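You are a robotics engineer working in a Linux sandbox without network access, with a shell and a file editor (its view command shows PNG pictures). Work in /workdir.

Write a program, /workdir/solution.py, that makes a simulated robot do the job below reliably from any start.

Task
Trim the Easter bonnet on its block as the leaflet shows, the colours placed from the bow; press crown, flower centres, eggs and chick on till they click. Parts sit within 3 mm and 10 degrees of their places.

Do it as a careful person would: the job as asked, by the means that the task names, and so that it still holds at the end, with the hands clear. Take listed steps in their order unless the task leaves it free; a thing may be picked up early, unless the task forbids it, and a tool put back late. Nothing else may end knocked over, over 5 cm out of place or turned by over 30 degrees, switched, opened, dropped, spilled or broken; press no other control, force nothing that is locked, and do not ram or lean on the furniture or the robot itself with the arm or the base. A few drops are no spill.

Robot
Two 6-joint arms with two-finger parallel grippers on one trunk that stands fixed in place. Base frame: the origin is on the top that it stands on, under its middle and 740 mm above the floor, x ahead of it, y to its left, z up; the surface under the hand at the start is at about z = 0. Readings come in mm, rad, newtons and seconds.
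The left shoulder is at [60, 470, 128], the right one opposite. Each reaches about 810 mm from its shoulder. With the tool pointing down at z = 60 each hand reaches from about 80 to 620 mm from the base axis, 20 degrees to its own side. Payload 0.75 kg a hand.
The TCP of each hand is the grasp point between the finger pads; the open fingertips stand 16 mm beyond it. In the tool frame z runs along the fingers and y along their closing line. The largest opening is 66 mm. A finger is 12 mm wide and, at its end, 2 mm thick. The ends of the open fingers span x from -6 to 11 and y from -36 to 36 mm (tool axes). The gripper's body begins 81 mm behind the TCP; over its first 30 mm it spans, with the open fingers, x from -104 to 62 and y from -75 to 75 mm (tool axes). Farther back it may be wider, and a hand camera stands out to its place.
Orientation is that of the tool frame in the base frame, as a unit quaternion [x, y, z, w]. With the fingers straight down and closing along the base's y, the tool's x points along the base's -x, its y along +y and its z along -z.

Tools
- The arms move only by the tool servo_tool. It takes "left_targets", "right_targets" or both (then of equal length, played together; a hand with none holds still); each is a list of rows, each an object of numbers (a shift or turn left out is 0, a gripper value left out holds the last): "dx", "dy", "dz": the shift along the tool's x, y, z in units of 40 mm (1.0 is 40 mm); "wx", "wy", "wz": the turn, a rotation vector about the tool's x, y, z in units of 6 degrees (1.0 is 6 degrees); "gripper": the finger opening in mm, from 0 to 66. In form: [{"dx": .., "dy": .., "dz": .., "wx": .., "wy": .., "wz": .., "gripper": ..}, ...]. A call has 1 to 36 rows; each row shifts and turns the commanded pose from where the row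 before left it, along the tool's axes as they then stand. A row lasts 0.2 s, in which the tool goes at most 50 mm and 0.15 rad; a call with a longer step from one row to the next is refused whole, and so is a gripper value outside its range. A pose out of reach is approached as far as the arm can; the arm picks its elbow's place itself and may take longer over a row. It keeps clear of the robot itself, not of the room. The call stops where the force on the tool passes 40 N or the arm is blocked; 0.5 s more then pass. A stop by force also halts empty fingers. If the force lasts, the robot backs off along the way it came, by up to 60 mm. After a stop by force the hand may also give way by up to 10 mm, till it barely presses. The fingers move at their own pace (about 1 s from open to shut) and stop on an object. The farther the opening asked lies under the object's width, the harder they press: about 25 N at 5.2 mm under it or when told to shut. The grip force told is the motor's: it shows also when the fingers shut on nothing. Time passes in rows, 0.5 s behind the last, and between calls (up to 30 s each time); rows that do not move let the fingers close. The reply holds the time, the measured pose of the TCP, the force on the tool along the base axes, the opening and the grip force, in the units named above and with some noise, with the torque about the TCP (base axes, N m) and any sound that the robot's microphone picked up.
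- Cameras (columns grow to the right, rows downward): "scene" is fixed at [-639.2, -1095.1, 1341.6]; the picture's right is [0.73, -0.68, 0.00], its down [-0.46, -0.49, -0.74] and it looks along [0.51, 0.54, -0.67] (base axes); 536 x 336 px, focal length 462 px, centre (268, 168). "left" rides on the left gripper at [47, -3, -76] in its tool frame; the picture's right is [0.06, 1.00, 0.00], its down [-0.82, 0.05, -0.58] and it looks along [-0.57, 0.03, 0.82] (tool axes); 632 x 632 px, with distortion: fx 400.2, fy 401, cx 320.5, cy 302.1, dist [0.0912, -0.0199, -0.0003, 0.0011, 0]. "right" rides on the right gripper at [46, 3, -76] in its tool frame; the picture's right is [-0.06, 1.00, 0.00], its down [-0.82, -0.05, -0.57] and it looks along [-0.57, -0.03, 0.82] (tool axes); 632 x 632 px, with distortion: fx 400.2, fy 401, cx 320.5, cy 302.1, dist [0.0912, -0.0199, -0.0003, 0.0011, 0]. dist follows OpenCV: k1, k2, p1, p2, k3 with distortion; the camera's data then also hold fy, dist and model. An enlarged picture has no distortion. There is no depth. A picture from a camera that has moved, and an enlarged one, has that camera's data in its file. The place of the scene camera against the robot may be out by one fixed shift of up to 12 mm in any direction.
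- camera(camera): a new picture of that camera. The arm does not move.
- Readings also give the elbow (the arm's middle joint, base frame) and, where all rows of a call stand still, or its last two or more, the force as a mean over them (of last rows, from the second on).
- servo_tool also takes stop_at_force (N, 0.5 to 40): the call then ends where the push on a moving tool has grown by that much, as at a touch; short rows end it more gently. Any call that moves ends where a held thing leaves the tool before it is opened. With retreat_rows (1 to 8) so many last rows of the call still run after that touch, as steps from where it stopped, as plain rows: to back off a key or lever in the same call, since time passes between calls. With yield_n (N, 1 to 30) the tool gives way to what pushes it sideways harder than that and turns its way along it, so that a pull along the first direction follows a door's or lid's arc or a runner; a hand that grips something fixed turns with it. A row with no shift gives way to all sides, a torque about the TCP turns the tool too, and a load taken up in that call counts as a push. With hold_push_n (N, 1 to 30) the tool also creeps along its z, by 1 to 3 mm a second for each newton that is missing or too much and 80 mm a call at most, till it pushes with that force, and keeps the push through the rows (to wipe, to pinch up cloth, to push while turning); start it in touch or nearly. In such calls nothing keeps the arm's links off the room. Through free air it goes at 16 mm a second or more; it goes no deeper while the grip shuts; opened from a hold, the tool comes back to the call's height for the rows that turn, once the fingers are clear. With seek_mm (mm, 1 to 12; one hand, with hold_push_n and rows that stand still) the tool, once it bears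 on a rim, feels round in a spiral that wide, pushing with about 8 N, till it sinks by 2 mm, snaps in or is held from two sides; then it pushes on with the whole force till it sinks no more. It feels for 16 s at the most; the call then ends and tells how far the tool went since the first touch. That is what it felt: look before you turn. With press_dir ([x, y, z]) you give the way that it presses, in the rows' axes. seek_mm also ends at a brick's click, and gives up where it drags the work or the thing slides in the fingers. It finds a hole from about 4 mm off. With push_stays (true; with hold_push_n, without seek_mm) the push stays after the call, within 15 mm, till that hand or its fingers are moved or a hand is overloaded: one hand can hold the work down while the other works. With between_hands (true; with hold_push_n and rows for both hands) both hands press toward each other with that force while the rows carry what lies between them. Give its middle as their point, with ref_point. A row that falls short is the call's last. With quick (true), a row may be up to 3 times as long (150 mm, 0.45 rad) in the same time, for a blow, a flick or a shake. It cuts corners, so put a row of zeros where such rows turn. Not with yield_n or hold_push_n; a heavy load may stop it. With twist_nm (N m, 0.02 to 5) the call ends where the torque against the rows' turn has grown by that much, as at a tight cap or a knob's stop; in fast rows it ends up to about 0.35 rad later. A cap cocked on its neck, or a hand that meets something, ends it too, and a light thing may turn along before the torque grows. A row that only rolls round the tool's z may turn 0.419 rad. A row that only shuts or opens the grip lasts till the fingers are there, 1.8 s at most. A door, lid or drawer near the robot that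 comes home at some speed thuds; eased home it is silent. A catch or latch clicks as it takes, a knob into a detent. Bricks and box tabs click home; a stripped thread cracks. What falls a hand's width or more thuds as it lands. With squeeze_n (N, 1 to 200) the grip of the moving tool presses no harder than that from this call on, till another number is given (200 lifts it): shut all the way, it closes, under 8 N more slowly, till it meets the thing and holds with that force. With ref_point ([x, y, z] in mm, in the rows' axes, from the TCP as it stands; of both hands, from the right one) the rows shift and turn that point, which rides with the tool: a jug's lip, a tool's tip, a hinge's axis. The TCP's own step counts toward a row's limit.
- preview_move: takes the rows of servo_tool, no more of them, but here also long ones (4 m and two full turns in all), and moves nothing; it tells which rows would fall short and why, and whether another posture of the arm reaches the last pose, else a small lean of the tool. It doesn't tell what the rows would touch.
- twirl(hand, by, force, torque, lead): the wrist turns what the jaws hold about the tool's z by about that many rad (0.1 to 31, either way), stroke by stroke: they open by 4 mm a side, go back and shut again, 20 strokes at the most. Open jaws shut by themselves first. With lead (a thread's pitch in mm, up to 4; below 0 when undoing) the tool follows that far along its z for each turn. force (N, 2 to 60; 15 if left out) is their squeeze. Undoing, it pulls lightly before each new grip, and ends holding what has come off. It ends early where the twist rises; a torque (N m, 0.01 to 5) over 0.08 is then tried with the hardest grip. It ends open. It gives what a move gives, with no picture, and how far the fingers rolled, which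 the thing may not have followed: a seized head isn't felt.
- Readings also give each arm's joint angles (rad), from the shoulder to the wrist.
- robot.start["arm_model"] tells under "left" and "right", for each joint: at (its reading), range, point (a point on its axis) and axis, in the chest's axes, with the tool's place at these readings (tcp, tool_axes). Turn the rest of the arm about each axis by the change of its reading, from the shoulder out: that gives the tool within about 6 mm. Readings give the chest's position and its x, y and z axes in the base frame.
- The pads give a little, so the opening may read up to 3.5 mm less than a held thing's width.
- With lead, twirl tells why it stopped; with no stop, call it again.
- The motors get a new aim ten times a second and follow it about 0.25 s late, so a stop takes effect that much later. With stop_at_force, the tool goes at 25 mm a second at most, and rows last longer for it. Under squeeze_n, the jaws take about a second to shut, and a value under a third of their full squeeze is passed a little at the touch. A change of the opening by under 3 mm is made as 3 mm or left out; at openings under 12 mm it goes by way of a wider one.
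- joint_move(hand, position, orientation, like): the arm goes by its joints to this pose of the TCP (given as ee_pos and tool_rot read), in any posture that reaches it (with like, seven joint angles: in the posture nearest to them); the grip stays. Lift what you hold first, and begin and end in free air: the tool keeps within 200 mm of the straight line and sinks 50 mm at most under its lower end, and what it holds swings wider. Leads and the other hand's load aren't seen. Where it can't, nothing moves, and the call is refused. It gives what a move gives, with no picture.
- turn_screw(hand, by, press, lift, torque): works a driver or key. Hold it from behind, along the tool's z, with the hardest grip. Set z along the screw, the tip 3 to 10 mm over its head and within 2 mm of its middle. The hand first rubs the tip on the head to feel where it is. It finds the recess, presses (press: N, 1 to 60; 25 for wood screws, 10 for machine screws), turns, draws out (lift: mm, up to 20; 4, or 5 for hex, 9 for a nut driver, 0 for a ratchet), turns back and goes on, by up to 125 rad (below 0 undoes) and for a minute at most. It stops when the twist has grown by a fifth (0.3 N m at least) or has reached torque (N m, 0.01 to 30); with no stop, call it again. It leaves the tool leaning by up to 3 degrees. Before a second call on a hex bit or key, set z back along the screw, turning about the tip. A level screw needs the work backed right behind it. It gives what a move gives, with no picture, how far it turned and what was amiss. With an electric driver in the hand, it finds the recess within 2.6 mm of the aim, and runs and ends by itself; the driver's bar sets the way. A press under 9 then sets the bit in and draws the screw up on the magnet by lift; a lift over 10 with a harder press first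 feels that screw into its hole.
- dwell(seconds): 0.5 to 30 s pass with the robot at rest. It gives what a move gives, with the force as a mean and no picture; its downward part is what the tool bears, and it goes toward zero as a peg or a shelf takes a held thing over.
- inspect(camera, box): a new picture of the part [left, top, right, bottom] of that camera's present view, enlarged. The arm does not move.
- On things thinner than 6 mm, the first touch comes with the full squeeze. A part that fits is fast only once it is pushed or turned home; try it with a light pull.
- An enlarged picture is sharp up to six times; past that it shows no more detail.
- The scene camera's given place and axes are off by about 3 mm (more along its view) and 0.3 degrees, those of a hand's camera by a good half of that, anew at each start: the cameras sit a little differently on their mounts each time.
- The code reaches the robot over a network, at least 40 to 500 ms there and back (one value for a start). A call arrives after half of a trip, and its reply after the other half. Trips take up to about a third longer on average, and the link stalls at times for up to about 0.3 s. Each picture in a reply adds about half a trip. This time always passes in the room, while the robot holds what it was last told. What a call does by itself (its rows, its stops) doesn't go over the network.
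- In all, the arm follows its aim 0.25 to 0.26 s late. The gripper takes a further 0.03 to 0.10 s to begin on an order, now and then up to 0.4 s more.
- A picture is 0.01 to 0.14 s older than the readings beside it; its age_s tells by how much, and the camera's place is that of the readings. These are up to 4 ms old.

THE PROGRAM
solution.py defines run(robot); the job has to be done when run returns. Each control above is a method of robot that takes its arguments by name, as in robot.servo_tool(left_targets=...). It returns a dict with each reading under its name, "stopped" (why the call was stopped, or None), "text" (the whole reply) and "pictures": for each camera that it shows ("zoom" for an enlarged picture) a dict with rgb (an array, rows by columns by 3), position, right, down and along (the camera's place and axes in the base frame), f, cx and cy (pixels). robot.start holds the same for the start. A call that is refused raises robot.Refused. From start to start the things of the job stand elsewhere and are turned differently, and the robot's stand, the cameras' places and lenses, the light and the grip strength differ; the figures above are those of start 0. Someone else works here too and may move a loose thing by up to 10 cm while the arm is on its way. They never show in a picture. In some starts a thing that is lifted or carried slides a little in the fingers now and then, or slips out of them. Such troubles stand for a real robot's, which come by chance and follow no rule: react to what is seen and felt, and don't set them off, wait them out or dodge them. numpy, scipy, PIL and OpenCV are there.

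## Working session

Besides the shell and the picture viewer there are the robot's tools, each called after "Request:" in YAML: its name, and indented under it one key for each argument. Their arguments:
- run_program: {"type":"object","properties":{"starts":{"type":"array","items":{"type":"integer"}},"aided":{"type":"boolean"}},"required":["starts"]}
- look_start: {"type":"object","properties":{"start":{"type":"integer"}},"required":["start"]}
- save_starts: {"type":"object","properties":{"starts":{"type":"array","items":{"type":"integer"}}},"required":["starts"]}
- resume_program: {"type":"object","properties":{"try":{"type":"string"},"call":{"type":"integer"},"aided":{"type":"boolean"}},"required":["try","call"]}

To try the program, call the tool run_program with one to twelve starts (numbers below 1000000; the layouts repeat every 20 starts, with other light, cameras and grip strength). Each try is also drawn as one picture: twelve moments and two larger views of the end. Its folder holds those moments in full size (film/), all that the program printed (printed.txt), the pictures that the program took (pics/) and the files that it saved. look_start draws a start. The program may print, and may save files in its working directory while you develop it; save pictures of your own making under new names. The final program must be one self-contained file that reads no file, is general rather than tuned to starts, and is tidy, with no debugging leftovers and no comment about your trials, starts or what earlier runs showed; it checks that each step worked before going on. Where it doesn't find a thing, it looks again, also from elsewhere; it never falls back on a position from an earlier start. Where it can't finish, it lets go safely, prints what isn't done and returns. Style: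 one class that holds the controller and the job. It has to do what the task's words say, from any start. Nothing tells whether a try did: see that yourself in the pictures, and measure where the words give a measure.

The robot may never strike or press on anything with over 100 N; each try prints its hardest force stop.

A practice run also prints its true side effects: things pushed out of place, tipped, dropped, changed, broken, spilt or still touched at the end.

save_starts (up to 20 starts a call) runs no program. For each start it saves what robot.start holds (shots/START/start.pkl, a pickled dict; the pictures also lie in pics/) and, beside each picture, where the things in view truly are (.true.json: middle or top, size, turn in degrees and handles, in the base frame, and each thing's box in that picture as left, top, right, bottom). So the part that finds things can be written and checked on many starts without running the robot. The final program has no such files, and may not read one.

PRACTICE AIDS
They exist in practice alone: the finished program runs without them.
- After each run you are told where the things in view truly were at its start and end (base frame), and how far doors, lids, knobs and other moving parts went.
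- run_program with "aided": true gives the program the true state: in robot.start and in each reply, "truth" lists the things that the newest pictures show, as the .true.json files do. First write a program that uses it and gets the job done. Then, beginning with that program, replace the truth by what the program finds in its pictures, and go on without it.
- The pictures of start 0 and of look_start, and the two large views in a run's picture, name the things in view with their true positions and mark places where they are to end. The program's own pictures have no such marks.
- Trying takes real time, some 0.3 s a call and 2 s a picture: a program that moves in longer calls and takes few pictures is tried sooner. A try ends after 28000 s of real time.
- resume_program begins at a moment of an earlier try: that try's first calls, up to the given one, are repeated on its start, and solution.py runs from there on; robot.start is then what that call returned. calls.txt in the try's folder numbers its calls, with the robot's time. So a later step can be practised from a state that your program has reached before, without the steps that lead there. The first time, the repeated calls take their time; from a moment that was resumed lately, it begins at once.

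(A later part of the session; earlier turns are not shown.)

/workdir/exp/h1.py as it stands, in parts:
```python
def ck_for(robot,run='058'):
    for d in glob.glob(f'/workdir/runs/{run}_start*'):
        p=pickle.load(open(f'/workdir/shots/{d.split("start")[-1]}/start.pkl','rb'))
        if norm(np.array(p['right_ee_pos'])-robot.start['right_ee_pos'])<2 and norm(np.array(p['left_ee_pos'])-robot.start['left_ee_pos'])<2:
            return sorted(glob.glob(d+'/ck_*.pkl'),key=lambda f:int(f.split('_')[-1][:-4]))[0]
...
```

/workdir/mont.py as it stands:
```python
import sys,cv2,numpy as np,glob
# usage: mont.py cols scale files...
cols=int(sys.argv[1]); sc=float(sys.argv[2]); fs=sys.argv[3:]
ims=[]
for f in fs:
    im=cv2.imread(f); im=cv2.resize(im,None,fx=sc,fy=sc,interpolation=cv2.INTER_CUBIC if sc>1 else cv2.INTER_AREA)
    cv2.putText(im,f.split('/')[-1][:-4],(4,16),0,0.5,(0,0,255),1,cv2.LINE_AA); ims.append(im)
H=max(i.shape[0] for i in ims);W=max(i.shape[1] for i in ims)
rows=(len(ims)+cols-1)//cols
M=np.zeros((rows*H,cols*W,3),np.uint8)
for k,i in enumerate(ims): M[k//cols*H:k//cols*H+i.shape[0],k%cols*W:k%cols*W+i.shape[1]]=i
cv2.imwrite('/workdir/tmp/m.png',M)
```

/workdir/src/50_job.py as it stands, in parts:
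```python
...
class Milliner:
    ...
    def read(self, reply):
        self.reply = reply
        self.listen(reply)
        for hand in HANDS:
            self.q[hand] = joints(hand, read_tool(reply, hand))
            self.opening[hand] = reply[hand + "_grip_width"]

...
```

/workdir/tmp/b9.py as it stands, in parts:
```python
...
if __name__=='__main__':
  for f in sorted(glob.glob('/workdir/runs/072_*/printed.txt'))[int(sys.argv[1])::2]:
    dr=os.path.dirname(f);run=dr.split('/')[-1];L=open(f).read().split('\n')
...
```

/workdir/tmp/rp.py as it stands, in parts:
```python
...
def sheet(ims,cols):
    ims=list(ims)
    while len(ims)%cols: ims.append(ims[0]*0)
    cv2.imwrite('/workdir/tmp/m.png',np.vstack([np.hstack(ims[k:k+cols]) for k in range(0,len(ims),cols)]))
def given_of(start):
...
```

```bash
cd /workdir && cat src/55_look.py
```

```text
    def isolate(self, view, thing, placed=True):
        """The picture without the things that could be taken for this one by their colour, nor those in front of it."""
        brim, crown = self.the("brim"), self.the("crown")
        others = [other for other in self.things if other is not thing and other is not brim and other.known != LOST]
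        alike = [other for other in others if is_colour(LABEL[other.sort[1]], thing.sort[1])]
        if thing.kind == "egg":
            alike = [other for other in alike if placed and not rides(thing, other)]
        if placed and thing.sort[1] not in ("white", "blue", "lilac"):
            view = altered(view, label=np.where(view.shadow, np.uint8(LABEL["table"]), view.label))
        if placed and thing.sort[1] == "blue":      # the rim of blue felt has the table's tint
            rim = smooth(view.label == LABEL["blue"], (cv2.MORPH_DILATE, (5, 5))) & (view.label == LABEL["table"])
            view = altered(view, label=np.where(rim, np.uint8(LABEL["blue"]), view.label))
        masked = self.without(view, alike + [other for other in others if placed and screens(other, thing, view)])
        if thing.kind == "nest" and brim.step:
            masked.label = np.where(silhouette(view, RIM, brim.frame), view.label, masked.label)
        if thing.kind == "band" and crown.step:
            hide(masked, CROWN_HEAD, crown.frame)
        if placed and thing.kind != "block" and middle(thing.kind, thing.frame)[2] < 30:
            hide(masked, RIM if brim.step else BLOCK_FACE, shifted(self.the("block").frame, UP * (BLOCK_TOP - 2)))
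        return masked

    def look_at(self, place, distance, earlier=(), wish=None, ignored=()):
        """A clear picture of the place from that far: along other lines than the earlier views, or along the wished one."""
        room, hollow, options = self.room(), self.room(*ignored, hollow=True), []
        leans, rolls = np.meshgrid(np.arange(-30, 46, 15) * DEG, np.arange(-150, 151, 25) * DEG)
        for hand in HANDS:
            rot = downward(heading(place - SHOULDER[hand]), leans.ravel()) @ spin(2, rolls.ravel())
            sight = rot @ unit(np.array([-0.4, 0, 1]))
            tools = pose(place - sight * distance - rot @ self.mounts[hand][:3, 3], rot)
            q = self.solve(tools, hand)
            rays = place - sight[:, None, None] * np.arange(12, 100, 8)[:, None, None]
            blocked = np.clip((10 - clearance(hollow, rays)) / 8, 0, 1)
            cost = norm((q - self.q[hand]) * [1.5, 1.5, 1, 0.5, 0.5, 0.35]) + 3 * (hand != self.hand) + 1.5 * blocked.sum(1)
            cost += 0.2 / np.maximum(self.leeway(q, hand), 0.01) + 6 * np.maximum(sight[:, 2] + 0.8, 0)
            cost += sum(10 * np.maximum(0.7 - norm(sight - unit(place - view.frame[:3, 3])), 0) for view in earlier)
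            cost += 0 if wish is None else 10 * norm(sight - unit(wish))
            able = (self.leeway(q, hand) > 0.08) & (leeway_in(room, tools, hand_balls(WIDEST)) > 12)
            options += [(cost[k], hand, q[k]) for k in np.flatnonzero(able)]
        if not options and distance < 300:
            return self.look_at(place, distance + 50, earlier, wish, ignored)
        if options:
            _, hand, q = min(options, key=lambda option: option[0])
            self.use(hand)
            self.travel(q, WIDEST)
        return self.look()

    def refit(self, thing):
        """Find the resting thing anew from here, about as it was. False if it isn't seen so."""
        view, form, colour = self.isolate(self.look(), thing), SHAPES[thing.kind], thing.sort[1]
        starts = [thing.frame, search(view, form, colour, [thing.frame], 8)[1][0]]
        fits = [fit([view], form, colour, start, [4, 4, 1.2, 0.02, 0.02, 0.05], (12, 6, 4, 2.5, 2)) for start in starts]
        best = max((judge([view], thing.sort, found) for found in fits), key=lambda found: found.quality)
        self.note("refit", thing.kind, best.share, best.filled, gap(best.frame, thing.frame) * [1, 1, 1, 57, 57, 57], best.shown, round(tilt(best.frame) / DEG))
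        self.show(view, (thing.kind, best.frame))
        least = 0.33 if thing.kind in CUPS and lean_of(view.tool) > 0.45 else 0.5
        if best.quality < max(0.25, least - 0.1 * len(self.failed)):
            return False
        if not self.failed and belied(view, thing.kind, best.frame):
            return False
        thing.frame = best.frame
        return True

    def borne(self, thing, frame):
        """Whether the part can rest in that pose: not in the air, the table or a seated part, nor on the leaflet's page."""
        place, low = middle(thing.kind, frame), levels(thing.kind, frame).min()
        fall = min(low, clearance(self.room(thing), np.r_[place[:2], low][None]))
        taken = any(other.step and other.sort == thing.sort and norm(middle(other.kind, other.frame) - place) < 12
                    for other in self.things)
        return low > -12 and fall < 15 and not taken and self.heights[cell_of(place + [23, 0, 0])] <= CLUTTER_HEIGHT

    def inspect(self, thing, least=0.35):
        """Look at the thing from two sides, to learn just how it lies. False if it isn't there."""
        form, place, views = SHAPES[thing.kind], middle(thing.kind, thing.frame), []
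        for _ in range(2):
            views.append(self.look_at(place, 135 + 1.4 * form.radius, views, ignored=[thing]))
        if self.on_bonnet(thing) and not self.check_bonnet([self.without(view, [thing]) for view in views]):
            self.the("block").known = ROUGH
        views = [self.isolate(view, thing) for view in views]
        found = examine(views, thing.sort, np.r_[place[:2], max(levels(thing.kind, thing.frame).min(), 0)], 28, tumbled=True)
        self.note(*(["inspect", thing.sort, found.share, found.filled, found.quality, middle(thing.kind, found.frame), round(tilt(found.frame) / DEG), levels(thing.kind, found.frame).min(), [self.show(view, (thing.kind, found.frame)) for view in views] and ""] if found else ["inspect none"]))
        if not found or found.quality < least or not self.borne(thing, found.frame):
            return False
        thing.frame, thing.known = found.frame, SURE
        if thing.kind == "chick" and tilt(thing.frame) < 0.4:
            self.face(thing, views)
        return True

    def face(self, chick, views):
        """Learn which way the standing chick looks, from a picture of its face."""
        for _ in range(4):
            view, frame = max(views, key=lambda view: toward_beak(view, chick.frame)[1]), chick.frame
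            for slack in (0.01, 0.01, 0.06):
                frame, clearness = toward_beak(view, frame)
                frame = fit([view], SHAPES["chick"], "gold", frame, [3, 3, 0.7, slack, slack, 0.001], (6, 4, 2.5, 2)).frame
            chick.frame, head = frame, carry(frame, HEAD[None])[0]
            self.note("face", len(views), clearness, heading(chick.frame[:3, 0]) / DEG, tilt(frame) / DEG)
            self.show(view, ("chick", chick.frame))
            if clearness > 0.35 and unit(view.frame[:3, 3] - head) @ frame[:3, 0] > 0.2:
                break
            earlier, wish = ([], -UP - 0.7 * frame[:3, 0]) if clearness > 0.2 else (views, None)
            views.append(self.look_at(head, 140, earlier, wish, [chick]))

    def sweep(self, place):
        """Pictures of the table round the place, then under the bonnet's brim, then all over."""
        views, block = [], self.the("block").frame[:3, 3]
        for _ in range(3):
            views.append(self.look_at(place, 290, views))
            yield views[-1]
        for way in circle(1, 0, 5):
            yield self.look_at(block + 85 * way + 20 * UP, 220, wish=-way - UP)
        for hand in sorted(HANDS, key=lambda hand: hand != self.hand):
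            for where in LOOKOUTS:
                self.use(hand)
                self.travel(lookout(hand, *where), WIDEST)
                yield self.look()

    def locate(self, thing):
        """Make sure of how the thing lies; if it isn't where it was, search for it."""
        if thing.known != LOST and self.inspect(thing):
            return
        thing.known, thing.sweeps, tried = LOST, thing.sweeps + 1, []
        sorts = [sort for sort in COUNT if sort[1] == thing.sort[1]]
        for view in self.sweep(np.r_[thing.frame[:2, 3], 20]):
            sightings = spot(self.isolate(view, thing, False), sorts, 0, True, self.the("block").frame[:3, 3])
            self.note("sweep", thing.sort, *[(found.sort[0], round(found.quality, 2), middle(found.sort[0], found.frame).round(), round(tilt(found.frame) / DEG)) for found in sightings])
            self.show(view, *[(found.sort[0], found.frame) for found in sightings])
            for found in sorted(sightings, key=lambda found: -found.quality):
                before = sum(clash(found, other) for other in tried)
                if found.sort == thing.sort and self.borne(thing, found.frame) and before < 3:
                    thing.frame = found.frame
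                    if self.inspect(thing, 0.32 - 0.07 * before * (thing.kind != "egg")):
                        return self.unmap(thing)
                    tried.append(found)
        raise RuntimeError(f"the {thing.sort[1]} {thing.kind} is nowhere to be seen")

    def unmap(self, thing):
        """Take the thing off the map, if it was put down there as clutter."""
        form, place = SHAPES[thing.kind], middle(thing.kind, thing.frame)
        if self.heights[cell_of(place)] == CLUTTER_HEIGHT:
            paint(self.heights, circle(form.radius + form.height, 0, at=place), levels(thing.kind, thing.frame).min(), np.minimum)
            self.field = distance_field(self.heights)

    def check_hold(self, view):
        """Find anew how the part sits in the fingers."""
        thing, local = self.held, altered(view, frame=self.mounts[self.hand])
        form, colour, pivot = SHAPES[thing.kind], thing.sort[1], pose(FINGERTIP - UP * 5)
        if thing.kind in SOFT:
            form = squashed(form, thing.hold[1, :3], min(1, (self.opening[self.hand] + 1.7) / thing.width))
        if thing.kind == "centre":      # its shaded rim has the colour of wood
            local.label[local.label == LABEL["wood"]] = LABEL["straw"]

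        def turned(axis, angles):
            return pivot @ pose(rot=spin(axis, np.array(angles) * DEG)) @ inv(pivot) @ thing.hold

        def improved(found, starts, slack, margin=0.):
            fits = [fit([local], form, colour, start, slack, (12, 6, 4, 2.5, 2)) for start in starts]
            best = max((judge([local], thing.sort, other, form) for other in fits), key=lambda other: other.quality)
            return best if found is None or best.quality > found.quality + margin else found

        found = improved(None, [thing.hold], [2, 0.7, 1, 0.02, 0.08, 0.05])
        if thing.kind in ("egg", "centre"):     # the fingers don't straighten a part that bulges
            found = improved(found, turned(0, [-11.5, 11.5]), [2, 2, 1, 0.08, 0.08, 0.05], 0.1)
        if found.quality < 0.8 * thing.hold_quality:
            searches = [search(local, form, colour, [start], 10) for start in turned(1, range(-70, 71, 10))]
            scores, starts = map(np.concatenate, zip(*searches))
            found = improved(found, starts[np.argsort(-scores)[:4]], [4, 0.7, 4, 0.05, 0.15, 0.1])
            self.note("searched")
        self.note("hold", found.share, found.filled, gap(found.frame, thing.hold) * [1, 1, 1, 57, 57, 57], self.opening[self.hand])
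        self.show(view, (form, view.tool @ found.frame))
        seen = self.opening[self.hand] > 0.4 * thing.width and found.filled > 0.35 and found.share > 0.3
        swung = thing.kind == "brim" and angle_between(found.frame, thing.hold) > 0.12
        if seen:
            thing.hold, thing.hold_quality = found.frame, found.quality
        if swung or not seen:
            thing.known = ROUGH
            raise RuntimeError("the part isn't in the fingers as it was")

    def move_bonnet(self, frame):
        """Take that for the brim's pose, and so for that of the block and all that sits on it."""
        self.the("brim").frame = frame
        self.the("block").frame = pose(frame[:3, 3] * [1, 1, 0])
        for thing in self.things:
            if thing.step:
                thing.frame = self.seat(thing.step)

    def check_bonnet(self, views):
        """Find the brim on the block anew, near to where it was. False if the pictures don't show it there."""
        brim, held = self.the("brim"), [self.held] if self.held else []
        on_top = [thing for thing in self.things if thing.step and thing is not brim]
        frame = standing([*brim.frame[:2, 3], BLOCK_TOP], heading(brim.frame[:3, 0]))
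        masked = [self.without(view, on_top + held) for view in views]
        rim = fit(masked, RIM, "straw", frame, BRIM_SLACK, (16, 8, 4, 2))
        form, frame = trimmed(brim, on_top), standing([*rim.frame[:2, 3], BLOCK_TOP], heading(frame[:3, 0]))
        masked = [self.without(view, [thing for thing in on_top if thing.kind in ("centre", "chick")] + held) for view in views]
        frame = frame @ pose(rot=spin(2, brim_turn(masked, form, frame)))
        found = fit(masked, form, "straw", frame, BRIM_SLACK, (6, 3, 2, 2))
        self.note("bonnet", rim.share, rim.points, gap(found.frame, brim.frame) * [1, 1, 1, 57, 57, 57], found.frame[2, 3])
        self.show(views[-1], (form, found.frame), *([(self.held.kind, views[-1].tool @ self.held.hold)] if self.held else []))
        if rim.share > 0.4:
            self.move_bonnet(found.frame)
        return rim.share > 0.4

    def review(self):
        """Make sure of where the block stands, and of where the bow of the brim on it points."""
        block, brim, views = self.the("block"), self.the("brim"), []
        if not brim.step:
            return self.locate(block)
        for _ in range(5):
            view = self.look_at(brim.frame[:3, 3], 270, views)
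            views.append(view)
            level = standing([*brim.frame[:2, 3], BLOCK_TOP], heading(brim.frame[:3, 0]))
            starts = level, search(view, RIM, "straw", [level], 110)[1][0]
            rims = [fit([view], RIM, "straw", start, BRIM_SLACK, (24, 12, 6, 3, 2)) for start in starts]
            rim = max(rims, key=lambda rim: rim.points)
            frame = toward_bow(view, rim.frame)
            self.note("review", rim.share, rim.points, frame is not None and gap(frame, brim.frame) * [1, 1, 1, 57, 57, 57])
            if frame is not None and rim.share > 0.3:
                self.move_bonnet(frame)
                if self.check_bonnet([view]):
                    block.known = SURE
                    return
        if not self.the("crown").step:
            brim.step, brim.known = None, LOST
        raise RuntimeError("the brim and its bow aren't to be seen on the block")

    def in_place(self, thing, step):
        """Whether the part is where the step wants it, or needs only to be pressed down."""
        off = gap(thing.frame, self.seat(step, thing.frame))
        twisted = thing.kind in (*CUPS, "chick") and abs(off[5]) > min(5 + len(self.failed), 8) * DEG
        self.note("in_place", thing.kind, off * [1, 1, 1, 57, 57, 57])
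        return (norm(off[:2]) < 4 and -4 < off[2] < (8 if thing.kind in CLICKING else 3)
                and tilt(thing.frame) < 8 * DEG and not twisted)

    def check_seat(self, thing, step):
        """Whether the part that was just let go is seen to sit in its place."""
        view, seat = self.look(), self.seat(step, thing.frame)
        if not self.check_bonnet([self.without(view, [thing])]):
            return False
        view = self.isolate(view, thing)
        found = fit([view], SHAPES[thing.kind], thing.sort[1], seat, [3, 3, 1.5, 0.05, 0.05, 0.2], (12, 6, 4, 2.5, 2))
        self.note("seat", thing.kind, judge([view], thing.sort, found).share, found.filled)
        self.show(view, (thing.kind, found.frame))
        thing.frame = found.frame
        seen = judge([view], thing.sort, found).quality > 0.45 and not belied(view, thing.kind, found.frame)
        return seen and self.in_place(thing, step)

    def twist(self, view, thing):
        """Find anew how the seated leaf or flower stands on its stem. The turn that puts it right; zero if it doesn't show."""
        view, form, colour, seat = self.isolate(view, thing), SHAPES[thing.kind], thing.sort[1], self.seat(thing.step)
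        starts = seat @ pose(rot=spin(2, np.arange(-25, 30, 10) * DEG))
        fits = [fit([view], form, colour, start, [2, 2, 1, 0.02, 0.02, 0.3], (8, 4, 2.5, 2)) for start in starts]
        found = max((judge([view], thing.sort, found) for found in fits), key=lambda found: found.quality)
        self.note("twist", thing.sort, found.share, found.filled, found.points, wrap(gap(found.frame, seat)[5], np.pi / 3) / DEG)
        self.show(view, (thing.kind, found.frame))
        if found.quality < 0.4:
            return 0.
        thing.frame = found.frame
        return wrap(gap(seat, found.frame)[5], np.pi / 3)

    def check_below(self, view, step):
        """Make sure that the part is still there on which this step's part is to lie."""
        for thing in self.stack(step)[-1:]:
            share = coloured(self.without(view, [self.held]), thing.sort, thing.frame)
            self.note("below", thing.sort, share)
            if share is not None and share < 0.15:
                thing.step, thing.known = None, LOST
                raise RuntimeError(f"the {thing.sort[1]} {thing.kind} is gone from its place")
```

View /workdir/runs/082_start226/film.png

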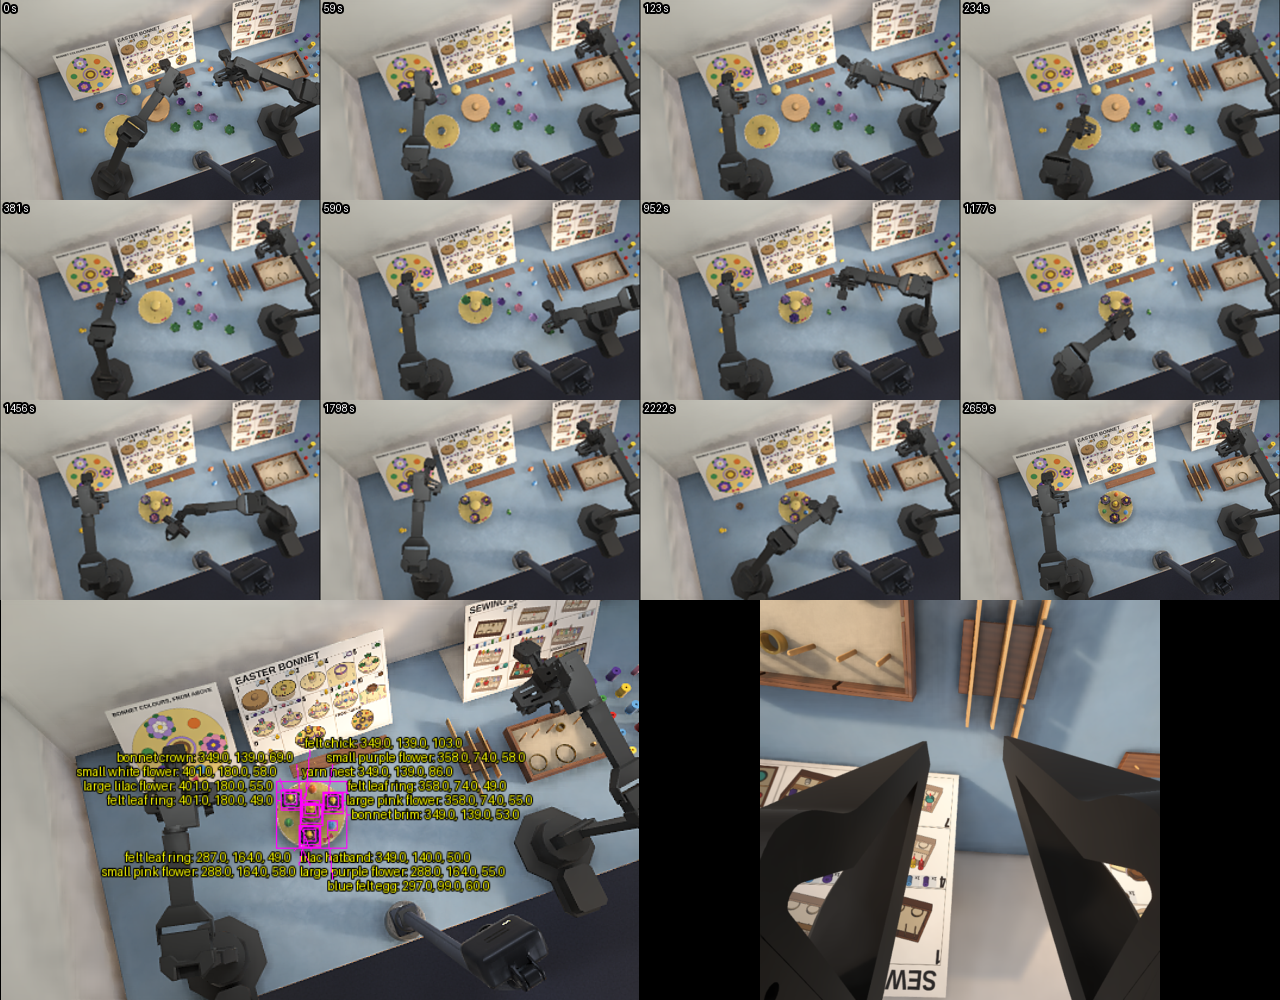

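```bash
cd /workdir && cat > tmp/ends.py <<'EOF'
import sys, glob, cv2, numpy as np
run = sys.argv[1]
tiles=[]
for d in sorted(glob.glob(f'runs/{run}_start*')):
    f = sorted(glob.glob(d+'/film/*.png'))[-1]
    im = cv2.imread(f)
    print(d, f, im.shape, open(d+'/printed.txt').read().strip()[:200])
    im = cv2.resize(im,(536,336))
    cv2.putText(im,d[-3:],(8,28),0,1,(0,0,255),2)
    tiles.append(im)
while len(tiles)%3: tiles.append(np.zeros_like(tiles[0]))
cv2.imwrite('tmp/m.png', np.vstack([np.hstack(tiles[k:k+3]) for k in range(0,len(tiles),3)]))
EOF
python tmp/ends.py 082
```

```text
runs/082_start224 runs/082_start224/film/11_2644s.png (400, 640, 3) 
runs/082_start225 runs/082_start225/film/11_2516s.png (400, 640, 3) 
runs/082_start226 runs/082_start226/film/11_2659s.png (400, 640, 3) 
runs/082_start227 runs/082_start227/film/11_1757s.png (400, 640, 3) Not done: the green leaf isn't in its place.
Not done: the pink large isn't in its place.
Not done: the lilac large isn't in its place.
Not done: the purple large isn't in its place.
Not done: the pur
runs/082_start228 runs/082_start228/film/11_2282s.png (400, 640, 3) 
runs/082_start229 runs/082_start229/film/11_2406s.png (400, 640, 3) 
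runs/082_start230 runs/082_start230/film/11_2820s.png (400, 640, 3) 
runs/082_start231 runs/082_start231/film/11_2490s.png (400, 640, 3) 
runs/082_start232 runs/082_start232/film/11_2501s.png (400, 640, 3) 
runs/082_start233 runs/082_start233/film/11_2661s.png (400, 640, 3) 
runs/082_start238 runs/082_start238/film/11_3111s.png (400, 640, 3) 
runs/082_start239 runs/082_start239/film/11_2728s.png (400, 640, 3) 
```

View /workdir/tmp/m.png

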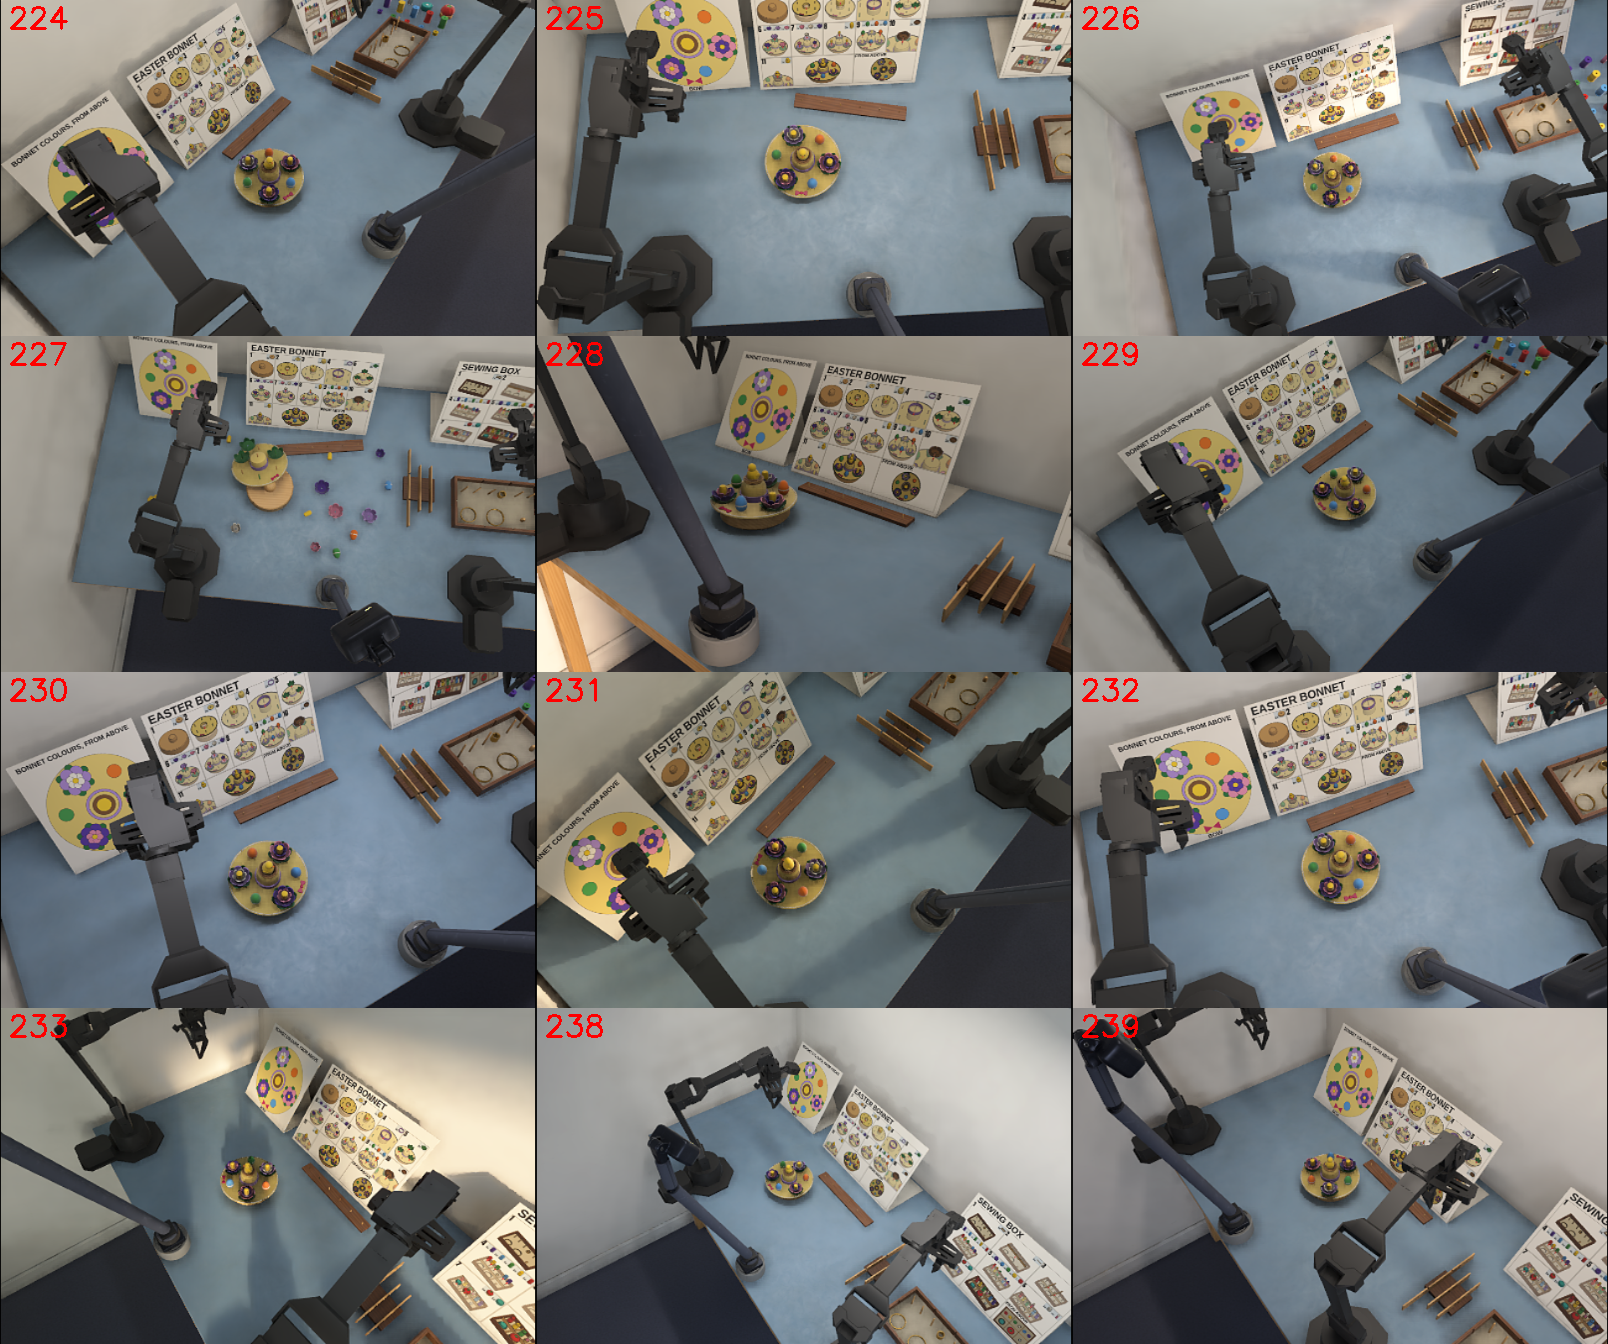

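```bash
cd /workdir && cat tmp/pt.py && awk '{ if ($0 ~ / 10[6-9][0-9]\.| 11[0-2][0-9]\./) print substr($0,1,220) }' runs/082_start227/calls.txt | head -80; ls runs/082_start227/pics | sed -n '1,6p'; cat tmp/rp.py
```

```text
# list the pictures of an unaided run with their time
import sys,glob,re
run=sys.argv[1];a,b=map(float,sys.argv[2:4])
cam=[l.split() for l in open(f'runs/{run}/calls.txt') if 'camera' in l]
P=sorted([f for f in glob.glob(f'runs/{run}/pics/*.png') if not f.split('/')[-1].startswith('000')],key=lambda f:int(f.split('/')[-1].split('_')[0]))
if len(P)!=len(cam): print('mismatch',len(P),len(cam),file=sys.stderr)
for c,f in zip(cam,P):
    if a<=float(c[1])<=b: print(f); print(c[0],c[1],f.split('/')[-1],file=sys.stderr,end='; ')
441 1061.6 s servo_tool
442 1066.3 s servo_tool
443 1066.6 s camera
444 1075.1 s servo_tool
445 1078.1 s servo_tool
446 1078.4 s camera
447 1086.9 s servo_tool
448 1087.2 s camera
449 1089.7 s servo_tool
450 1091.5 s servo_tool
451 1091.8 s camera
452 1094.3 s servo_tool
453 1095.9 s servo_tool
454 1096.2 s camera
455 1099.2 s servo_tool
456 1105.3 s servo_tool
457 1105.6 s camera
458 1114.1 s servo_tool
459 1117.1 s servo_tool
460 1117.3 s camera
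461 1126.6 s servo_tool
000_left.json
000_left.png
000_right.json
000_right.png
000_scene.json
000_scene.png
# offline: rebuild the surveyed state of an unaided run from its pictures
import sys,os
exec(open('/workdir/tmp/m1.py').read().split("if __name__")[0])
def load(run,n,hand=None):
    f=glob.glob(f'/workdir/runs/{run}/pics/{n:03d}_{hand or "*"}.png')[0];p=json.load(open(f[:-4]+'.json'));p['rgb']=cv2.imread(f)[:,:,::-1].copy();p['hand']=f.split('_')[-1][:-4];return p
class Off(Milliner):
    def note(s,*w): print(*[np.round(x,2) if isinstance(x,(float,np.ndarray)) else x for x in w])
    def jump(s,q): pass
    def follow(s,*a,**k): pass
    def picture(s): return s.queue[s.hand].pop(0)
def surveyed(run,given):
    f=f'/workdir/tmp/sv_{run}.pkl';m=Off.__new__(Off)
    if os.path.exists(f): m.__dict__.update(pickle.load(open(f,'rb')));return m
    m.q={h:np.zeros(6) for h in HANDS};m.opening={h:66. for h in HANDS};m.tables={};m.errors={h:np.zeros(len(ERROR_SPREAD)) for h in HANDS}
    m.failed=[];m.held=None;m.given_mounts=given;m.mounts=dict(given);m.queue={h:pics(run,h) for h in HANDS}
    m.survey();pickle.dump(m.__dict__,open(f,'wb'));return m
def view(m,run,n,opening=66.):
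    p=load(run,n);m.hand=p['hand'];m.opening[m.hand]=opening;return m.place_view(m.view_of(m.hand,p))
def drawn(view,fits,box=None,sc=1):
    im=cv2.resize(np.clip(view.rgb[:,:,::-1]/SHADES*1.3,0,255).astype(np.uint8),None,fx=sc,fy=sc,interpolation=cv2.INTER_CUBIC)
    for form,frame in fits:
        P=[outline(view,s,frame)[0] for s in form.solids.values()]+[r[0][facing(view,r,frame)] for r in form.creases]
        for u in project(view,carry(frame,np.vstack(P))): cv2.circle(im,tuple(int(v) for v in np.clip((u+.5)*sc,-999,9999)),1,(0,0,255),-1)
    return im[box[1]*sc:box[3]*sc,box[0]*sc:box[2]*sc] if box else im
def sheet(ims,cols):
    ims=list(ims)
    while len(ims)%cols: ims.append(ims[0]*0)
    cv2.imwrite('/workdir/tmp/m.png',np.vstack([np.hstack(ims[k:k+cols]) for k in range(0,len(ims),cols)]))
def given_of(start):
    s=pickle.load(open(f'/workdir/shots/{start}/start.pkl','rb'));return {h:inv(read_tool(s,h))@given_frame(s['pictures'][h]) for h in HANDS}
PAL=np.array([(133,122,106),(255,255,255),(255,160,60),(160,0,90),(220,130,190),(180,130,255),(0,0,255),(0,120,255),(30,60,110),(90,150,210),(140,220,230),(0,220,255),(0,110,0),(0,230,90),(0,0,0)],np.uint8)
def labelled(v,box,sc=2): return cv2.resize(PAL[v.label][box[1]:box[3],box[0]:box[2]],None,fx=sc,fy=sc,interpolation=cv2.INTER_NEAREST)
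```

```bash
cd /workdir && cat src/45_grips.py && cat src/20_shapes.py
```

```text
# ---------------------------------------------------------------- grips and paths

# Height on the upright part where the pads meet it, how far the fingertips reach past that, and its width there.
GRIPS = {"brim": (11, 6, 47), "crown": (18, 6, 55), "band": (7, 4.5, 62), "nest": (7.5, 4.5, 45), "leaf": (10, 6, 60),
         "large": (13, 4, 51), "small": (16, 3.8, 33), "egg": (13.6, 6, 25.4), "centre": (20, 4, 16), "chick": (15, 5.5, 28)}
NOTCH_GRIPS = {"leaf": (8, 5, 53), "large": (14, 5, 48), "small": (15, 5, 31)}     # for a cup that lies on its face
SOFT = {"leaf": 0.92, "egg": 0.905, "chick": 0.86}    # felt squashes, holes and all: it is pinched to this share of its width
CUPS = ("leaf", "large", "small")
LYING = {"egg": 100 * DEG, "centre": 86 * DEG, "chick": 97 * DEG}    # how far they tilt when they lie on the table
LEANS = np.array([0, 12, -12, 23, -23, 34, -34, 41, -41, 46, -46, 51, -51, 56, -56]) * DEG
MAX_LEAN, SEAT_LEAN, HOVER, WIDEST = 57 * DEG, 25 * DEG, 50., 66.


def upturned(kind, frame):
    return kind in CUPS and tilt(frame) > 115 * DEG


def grips(kind, frame):
    """Poses of the TCP from which the fingers can take the part, and how wide it is between them."""
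    (height, depth, width), axis = GRIPS[kind], frame[:3, 2]
    if upturned(kind, frame):
        ways = [(*frame[:3, :3] @ way, *NOTCH_GRIPS[kind]) for way in circle(1, 0, 12)[1::2]]
    elif kind in CUPS or abs(axis[2]) > 0.8:
        count = 6 if kind in CUPS else 4 if kind == "chick" else 24
        ways = [(*frame[:3, :3] @ way, height, depth, width) for way in circle(1, 0, count)]
    else:
        level, length = np.cross(UP, axis) / norm(axis[:2]), SHAPES[kind].height
        ways = [(*level * side, min(height, 13.6), 4, width) for side in (-1, 1)]
        ways += [(*axis * side, length / 2, 4, length) for side in (-1, 1) if kind in ROLLING]
    leans = LEANS if kind in ROLLING or tilt(frame) > 0.3 else LEANS[:7]
    ways, lean = np.repeat(ways, len(leans), 0), np.tile(leans, len(ways))
    across, (height, depth, width) = ways[:, :3], ways[:, 3:].T
    rot = spin(2, heading(across) - np.pi / 2) @ spin(0, np.arcsin(np.clip(across[:, 2], -1, 1))) @ downward(0, lean)
    tips = frame[:3, 3] + axis * height[:, None] + rot[..., 2] * depth[:, None]
    tips[:, 2] = np.maximum(tips[:, 2], max(levels(kind, frame).min(), 0) + 1.5 + 4.8 * np.abs(np.sin(lean)))
    return pose(tips - rot @ FINGERTIP, rot), width


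def rides(thing, host):
    """Whether the loose thing lies in or on that cup."""
    off = middle(thing.kind, thing.frame) - middle(host.kind, host.frame)
    return host.kind in CUPS and not thing.step and off[2] > 1 and norm(off[:2]) < SHAPES[host.kind].radius + 4


def tipped(kind, frame, tip, place, yaws):
    """The part brought to that tilt by the shortest way, turned to these headings, and set down at the place."""
    twists = np.arange(6) * np.pi / 3 if upturned(kind, frame) else [heading(frame[2, :3] * [-1, 1, 1])]
    return np.concatenate([rested(kind, place, yaws, tip, twist) for twist in twists])


def variants(kind, frame):
    """The poses in which the part is just as right as in this one."""
    period = SHAPES[kind].period if kind != "brim" and SHAPES[kind].period else np.pi / 12
    return frame @ pose(rot=spin(2, np.arange(round(2 * np.pi / period)) * period))


def most_like(frames, frame):
    return frames[np.argmin(angle_between(frames, frame))]


def astride(width, spare=8):
    return np.minimum(width + spare, WIDEST)


def leeway(hand, q, wall):
    """How far the arm is from its joints' limits, or (at 250 mm to the rad) from the trunk and the wall on the left."""
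    shoulder, way = SHOULDER[hand][:2], np.stack([np.cos(q[..., 0]), np.sin(q[..., 0])], -1)
    elbow = UPPER_ARM[2] * np.sin(q[..., 1])
    wrist = elbow + UPPER_ARM[0] * np.cos(q[..., 1]) + FOREARM * np.sin(q[..., 1] + q[..., 2])
    by_trunk = norm(shoulder + way * np.minimum(-way @ shoulder, wrist)[..., None]) - 75
    by_wall = wall - shoulder[1] - np.maximum(elbow * way[..., 1], wrist * way[..., 1]) - 50
    by_limits = np.minimum(q - JOINT_LOW, JOINT_HIGH - q).min(-1)
    return np.nan_to_num(np.minimum(by_limits, np.minimum(by_trunk, by_wall) / 250), nan=-1)


def lean_of(tools):
    return np.pi - tilt(tools)


def between(start, end, count=9):
    step = gap(end, start)
    return np.array([nudged(start, step * share) for share in np.linspace(0, 1, count)])


def strides(hand, path):
    """How long each step of a joint path is, with turns counted at 330 mm to the rad."""
    tools = links(hand, path)[0]
    return np.maximum(norm(np.diff(tools[:, :3, 3], axis=0)), 330 * angle_between(tools[1:], tools[:-1])) + 1e-6


def part_points(kind):
    """Points all over the part, close enough together that no pin gets between them."""
    form = SHAPES[kind]
    if kind == "brim":
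        return circle(form.radius, 0, 30)
    return lathe([(form.radius * 0.35, 0), (form.radius * 0.7, 0), (form.radius, form.height / 2), (0, form.height)], 10)


# ---------------------------------------------------------------- shapes of the parts
# Each part's frame has its origin in the middle of its underside and z along its bore.


def circle(radius, z, count=48, at=(0, 0)):
    angle = np.arange(count) * 2 * np.pi / count
    return np.c_[at[0] + radius * np.cos(angle), at[1] + radius * np.sin(angle), np.full(count, float(z))]


def lathe(profile, count=36, at=(0, 0)):
    return np.vstack([circle(radius, z, count, at) for radius, z in profile])


def ball(centre, radii):
    return lathe([(np.sin(a), np.cos(a)) for a in np.linspace(0.1, np.pi - 0.1, 12)], 24) * radii + centre


def crease(radius, z, facing=(0, 1)):
    """A circular edge, seen from the side that its face (outward, upward) is turned to."""
    return circle(radius, z), circle(*facing)


def shape(solids, creases, radius, height, period=0., marks=()):
    """Convex solids by colour (None is the part's own), sharp circles, and the turn that leaves the part alike."""
    return SimpleNamespace(solids=solids, creases=creases, radius=radius, height=height, period=period, marks=marks)


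def squashed(form, across, share):
    """The shape pressed to that share of its width along the direction across."""
    press = np.eye(3) - (1 - share) * np.outer(across, across)
    return shape({tint: [solid @ press for solid in solids] for tint, solids in form.solids.items()},
                 [(ring @ press, faces) for ring, faces in form.creases], form.radius, form.height, form.period, form.marks)


def cup(dish, root, slope, length, curl, widths, radius, height):
    """A disc with six petals; the first one points along x."""
    along, inward = np.array([np.cos(slope), 0, np.sin(slope)]), np.array([-np.sin(slope), 0, np.cos(slope)])
    stations = [0.1, 0.3, 0.45, 0.6, 0.72, 0.82, 0.9, 0.96, 1.]
    petal = np.array([[root, side * width, 0] + along * station * length + inward * (layer + curl * (side * width) ** 2)
                      for station, width in zip(stations, widths) for side in (-1, 0, 1) for layer in (0, 0.3)])
    solids = [petal @ spin(2, k * np.pi / 3).T for k in range(6)] + [lathe(dish)]
    return shape({None: solids}, [crease(2.65, FLOOR)], radius, height, np.pi / 3)


def tube(outer, inner, height):
    stave = np.array([[r * np.cos(a), r * np.sin(a), z] for r in (outer, inner) for a in (-0.11, 0, 0.11)
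                      for z in (0, height)])
    staves = [stave @ spin(2, k * np.pi / 15).T for k in range(30)]
    return shape({None: staves}, [crease(inner, height), crease(outer, height)], outer, height)


def pin(angle, foot, top, orbit):
    at = (orbit * np.cos(angle), orbit * np.sin(angle))
    return lathe([(2, foot), (2, top - 2.2), (0.9, top)], 12, at)


def bow_loop(side):
    return np.array([[83.2 + end * half, side * y, z]
                     for end in (-1, 1) for half, y in ((5.4, 10.6), (1.8, 0)) for z in (2, 6.8)])


BLOCK_TOP, SHEET, DECK, FLOOR, CROWN_TOP, ORBIT = 40.2, 2.4, 3., 1.8, 33.1, 66.
STEM_TOP, PEG_TOP, CROWN_PIN_TOP = 25., 19.7, 51.5
HEAD, EYES = np.array([1.9, 0, 31.1]), np.array([[10., -4.7, 34.2], [10., 4.7, 34.2]])
BEAK = np.array([[12., -1.2, 30.4], [12., 0, 30.4], [12., 1.2, 30.4], [13.2, -0.6, 30.2], [13.2, 0.6, 30.2], [14.2, 0, 30]])
SHAPES = {
    "block": shape({None: [lathe([(78, 0), (78, 35.9), (74.4, 39.5)], 120), lathe([(21.1, 40), (21.1, 55), (10, 67)])]},
                   [crease(76.2, 37.7)], 78., 67.),
    "brim": shape({None: [lathe([(95, 0), (95, SHEET)], 150)], "red": [bow_loop(-1), bow_loop(1)],
                   "darker": [pin((20 + 60 * k) * DEG, 6, STEM_TOP if k % 2 else PEG_TOP, ORBIT) for k in range(6)]},
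                  [crease(21, 17.4), crease(23.5, 17.4)], 95., 26., 2 * np.pi),
    "crown": shape({None: [lathe([(27.5, 0), (27.5, 25.4), (25.4, CROWN_TOP)], 60)], "darker": [pin(0, 35, CROWN_PIN_TOP, 0)]},
                   [crease(25.4, CROWN_TOP)], 27.5, 52.),
    "band": tube(31.1, 28.2, 13.1),
    "leaf": cup([(19.5, 0), (22.3, 4.5)], 18.9, 0.739, 15.1, -0.004, [11.4, 11, 10.3, 8.9, 7.4, 5.7, 3.9, 2.1, 0.6], 30., 12.),
    "large": cup([(13.5, 0), (17, 6)], 11.5, 0.842, 21.1, 0.004, [8.5, 9, 8.9, 10.3, 9.6, 8.3, 6.6, 4.5, 1.7], 25.5, 17.),
    "small": cup([(8.7, 0), (11, 6)], 8.2, 1.085, 17.9, 0.01, [5.3, 6.4, 5.8, 6.7, 6.2, 5.4, 4.3, 2.9, 1.1], 16.5, 17.),
    "centre": shape({None: [lathe([(6, 0), (7.3, 3.6), (7.8, 9.1), (8.1, 14.9), (7.9, 20.4), (6.6, 24)])]},
                    [crease(6.6, 24), crease(6, 0, (0, -1))], 8., 24.),
    "egg": shape({None: [lathe([(6.5, 0), (10, 3.4), (12.1, 8.1), (12.7, 13.6), (12.1, 18.7), (10.4, 23.8), (8.2, 28.2),
                                (5.5, 31.6), (0.2, 33.9)])]},
                 [crease(12.5, 13.5, (1, 0)), crease(12.5, 16, (1, 0)), crease(6.5, 0, (0, -1))], 12.7, 34.,
                 marks=[crease(12.5, 14.8, (1, 0))]),
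    "nest": shape({None: [lathe([(12, 0), (17.9, 2.5), (21.8, 5.6), (22.4, 8), (19.2, 12.5)])]},
                  [crease(2.7, 2.1), crease(16.8, 12.5)], 22.5, 13.),
    "chick": shape({None: [lathe([(8, 0), (11.3, 3.5), (13.2, 9), (13.9, 15), (11.7, 21), (7, 26)]), ball(HEAD, 9.4),
                           ball([0, 11.9, 14.5], [6.5, 2.2, 4.2]), ball([0, -11.9, 14.5], [6.5, 2.2, 4.2])]},
                   [crease(8, 0, (0, -1))], 13.5, 40., 2 * np.pi)}
RIM = shape({None: SHAPES["brim"].solids[None]}, [], 95., SHEET)
BLOCK_FACE = shape({None: [circle(77, 0)]}, [], 77., 0)
CROWN_HEAD = shape({None: [lathe([(27.5, 13.1), (27.5, 25.4), (25.4, CROWN_TOP)], 60)]}, [], 27.5, CROWN_TOP)
FINGERTIP = np.array([3.7, 0., 17.])    # between the very ends of the fingers, in the tool frame


def finger_section(back):
    """Corners of a finger's cross-section that far back from its end, with y counted from the end's inner face."""
    return np.array([[x, y, FINGERTIP[2] - back] for x in (-1.1 - 0.384 * back, 8.5 + 0.203 * back)
                     for y in (0.109 * back, 1.8 + 0.435 * back)])


def fingers(opening, backs=(0, 20, 40, 60)):
    finger = np.vstack([finger_section(back) for back in backs]) + [0, opening / 2, 0]
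    return shape({None: [finger, finger * [1, -1, 1]]}, [], 0, 0)
```

```bash
cd /workdir && python mont.py 5 0.5 $(python tmp/pt.py 082_start227 1030 1150)
```

```text
429 1034.9 479_left.png; 434 1044.1 484_left.png; 438 1050.7 488_left.png; 443 1066.6 494_left.png; 446 1078.4 497_left.png; 448 1087.2 499_left.png; 451 1091.8 502_left.png; 454 1096.2 505_left.png; 457 1105.6 508_left.png; 460 1117.3 512_left.png; 463 1134.9 515_left.png; 468 1144.8 520_left.png; 471 1148.9 523_left.png; 
```

View /workdir/tmp/m.png

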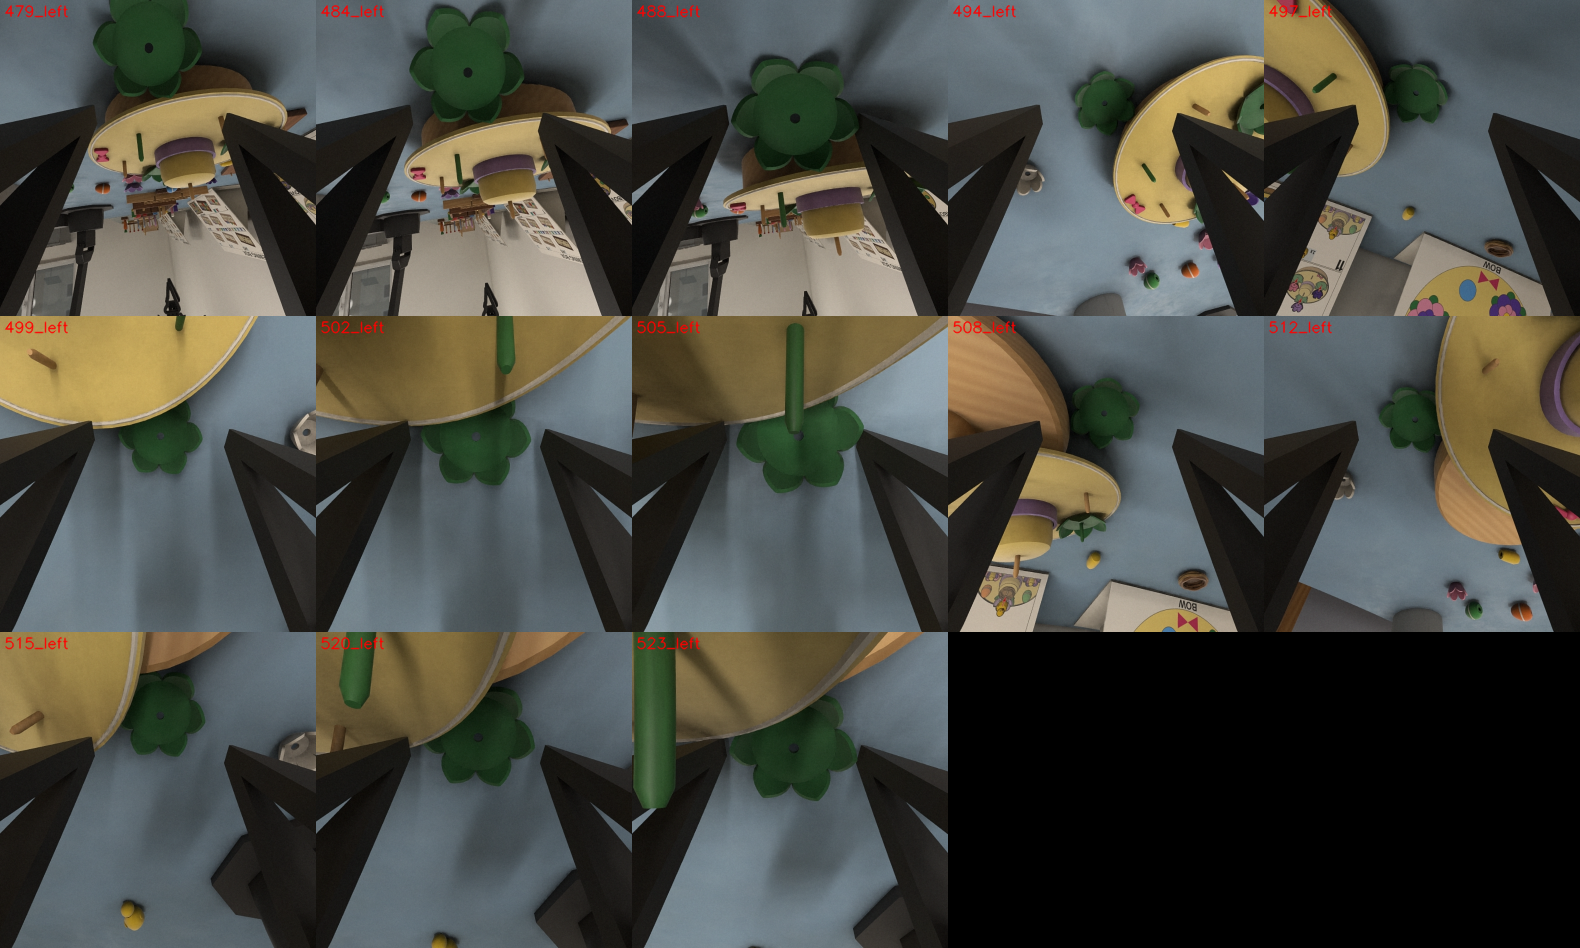

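Request:
save_starts:
  starts: [227]

```text
shots/227: start.pkl, pics/000_scene.true.json, pics/000_right.true.json, pics/000_left.true.json
```

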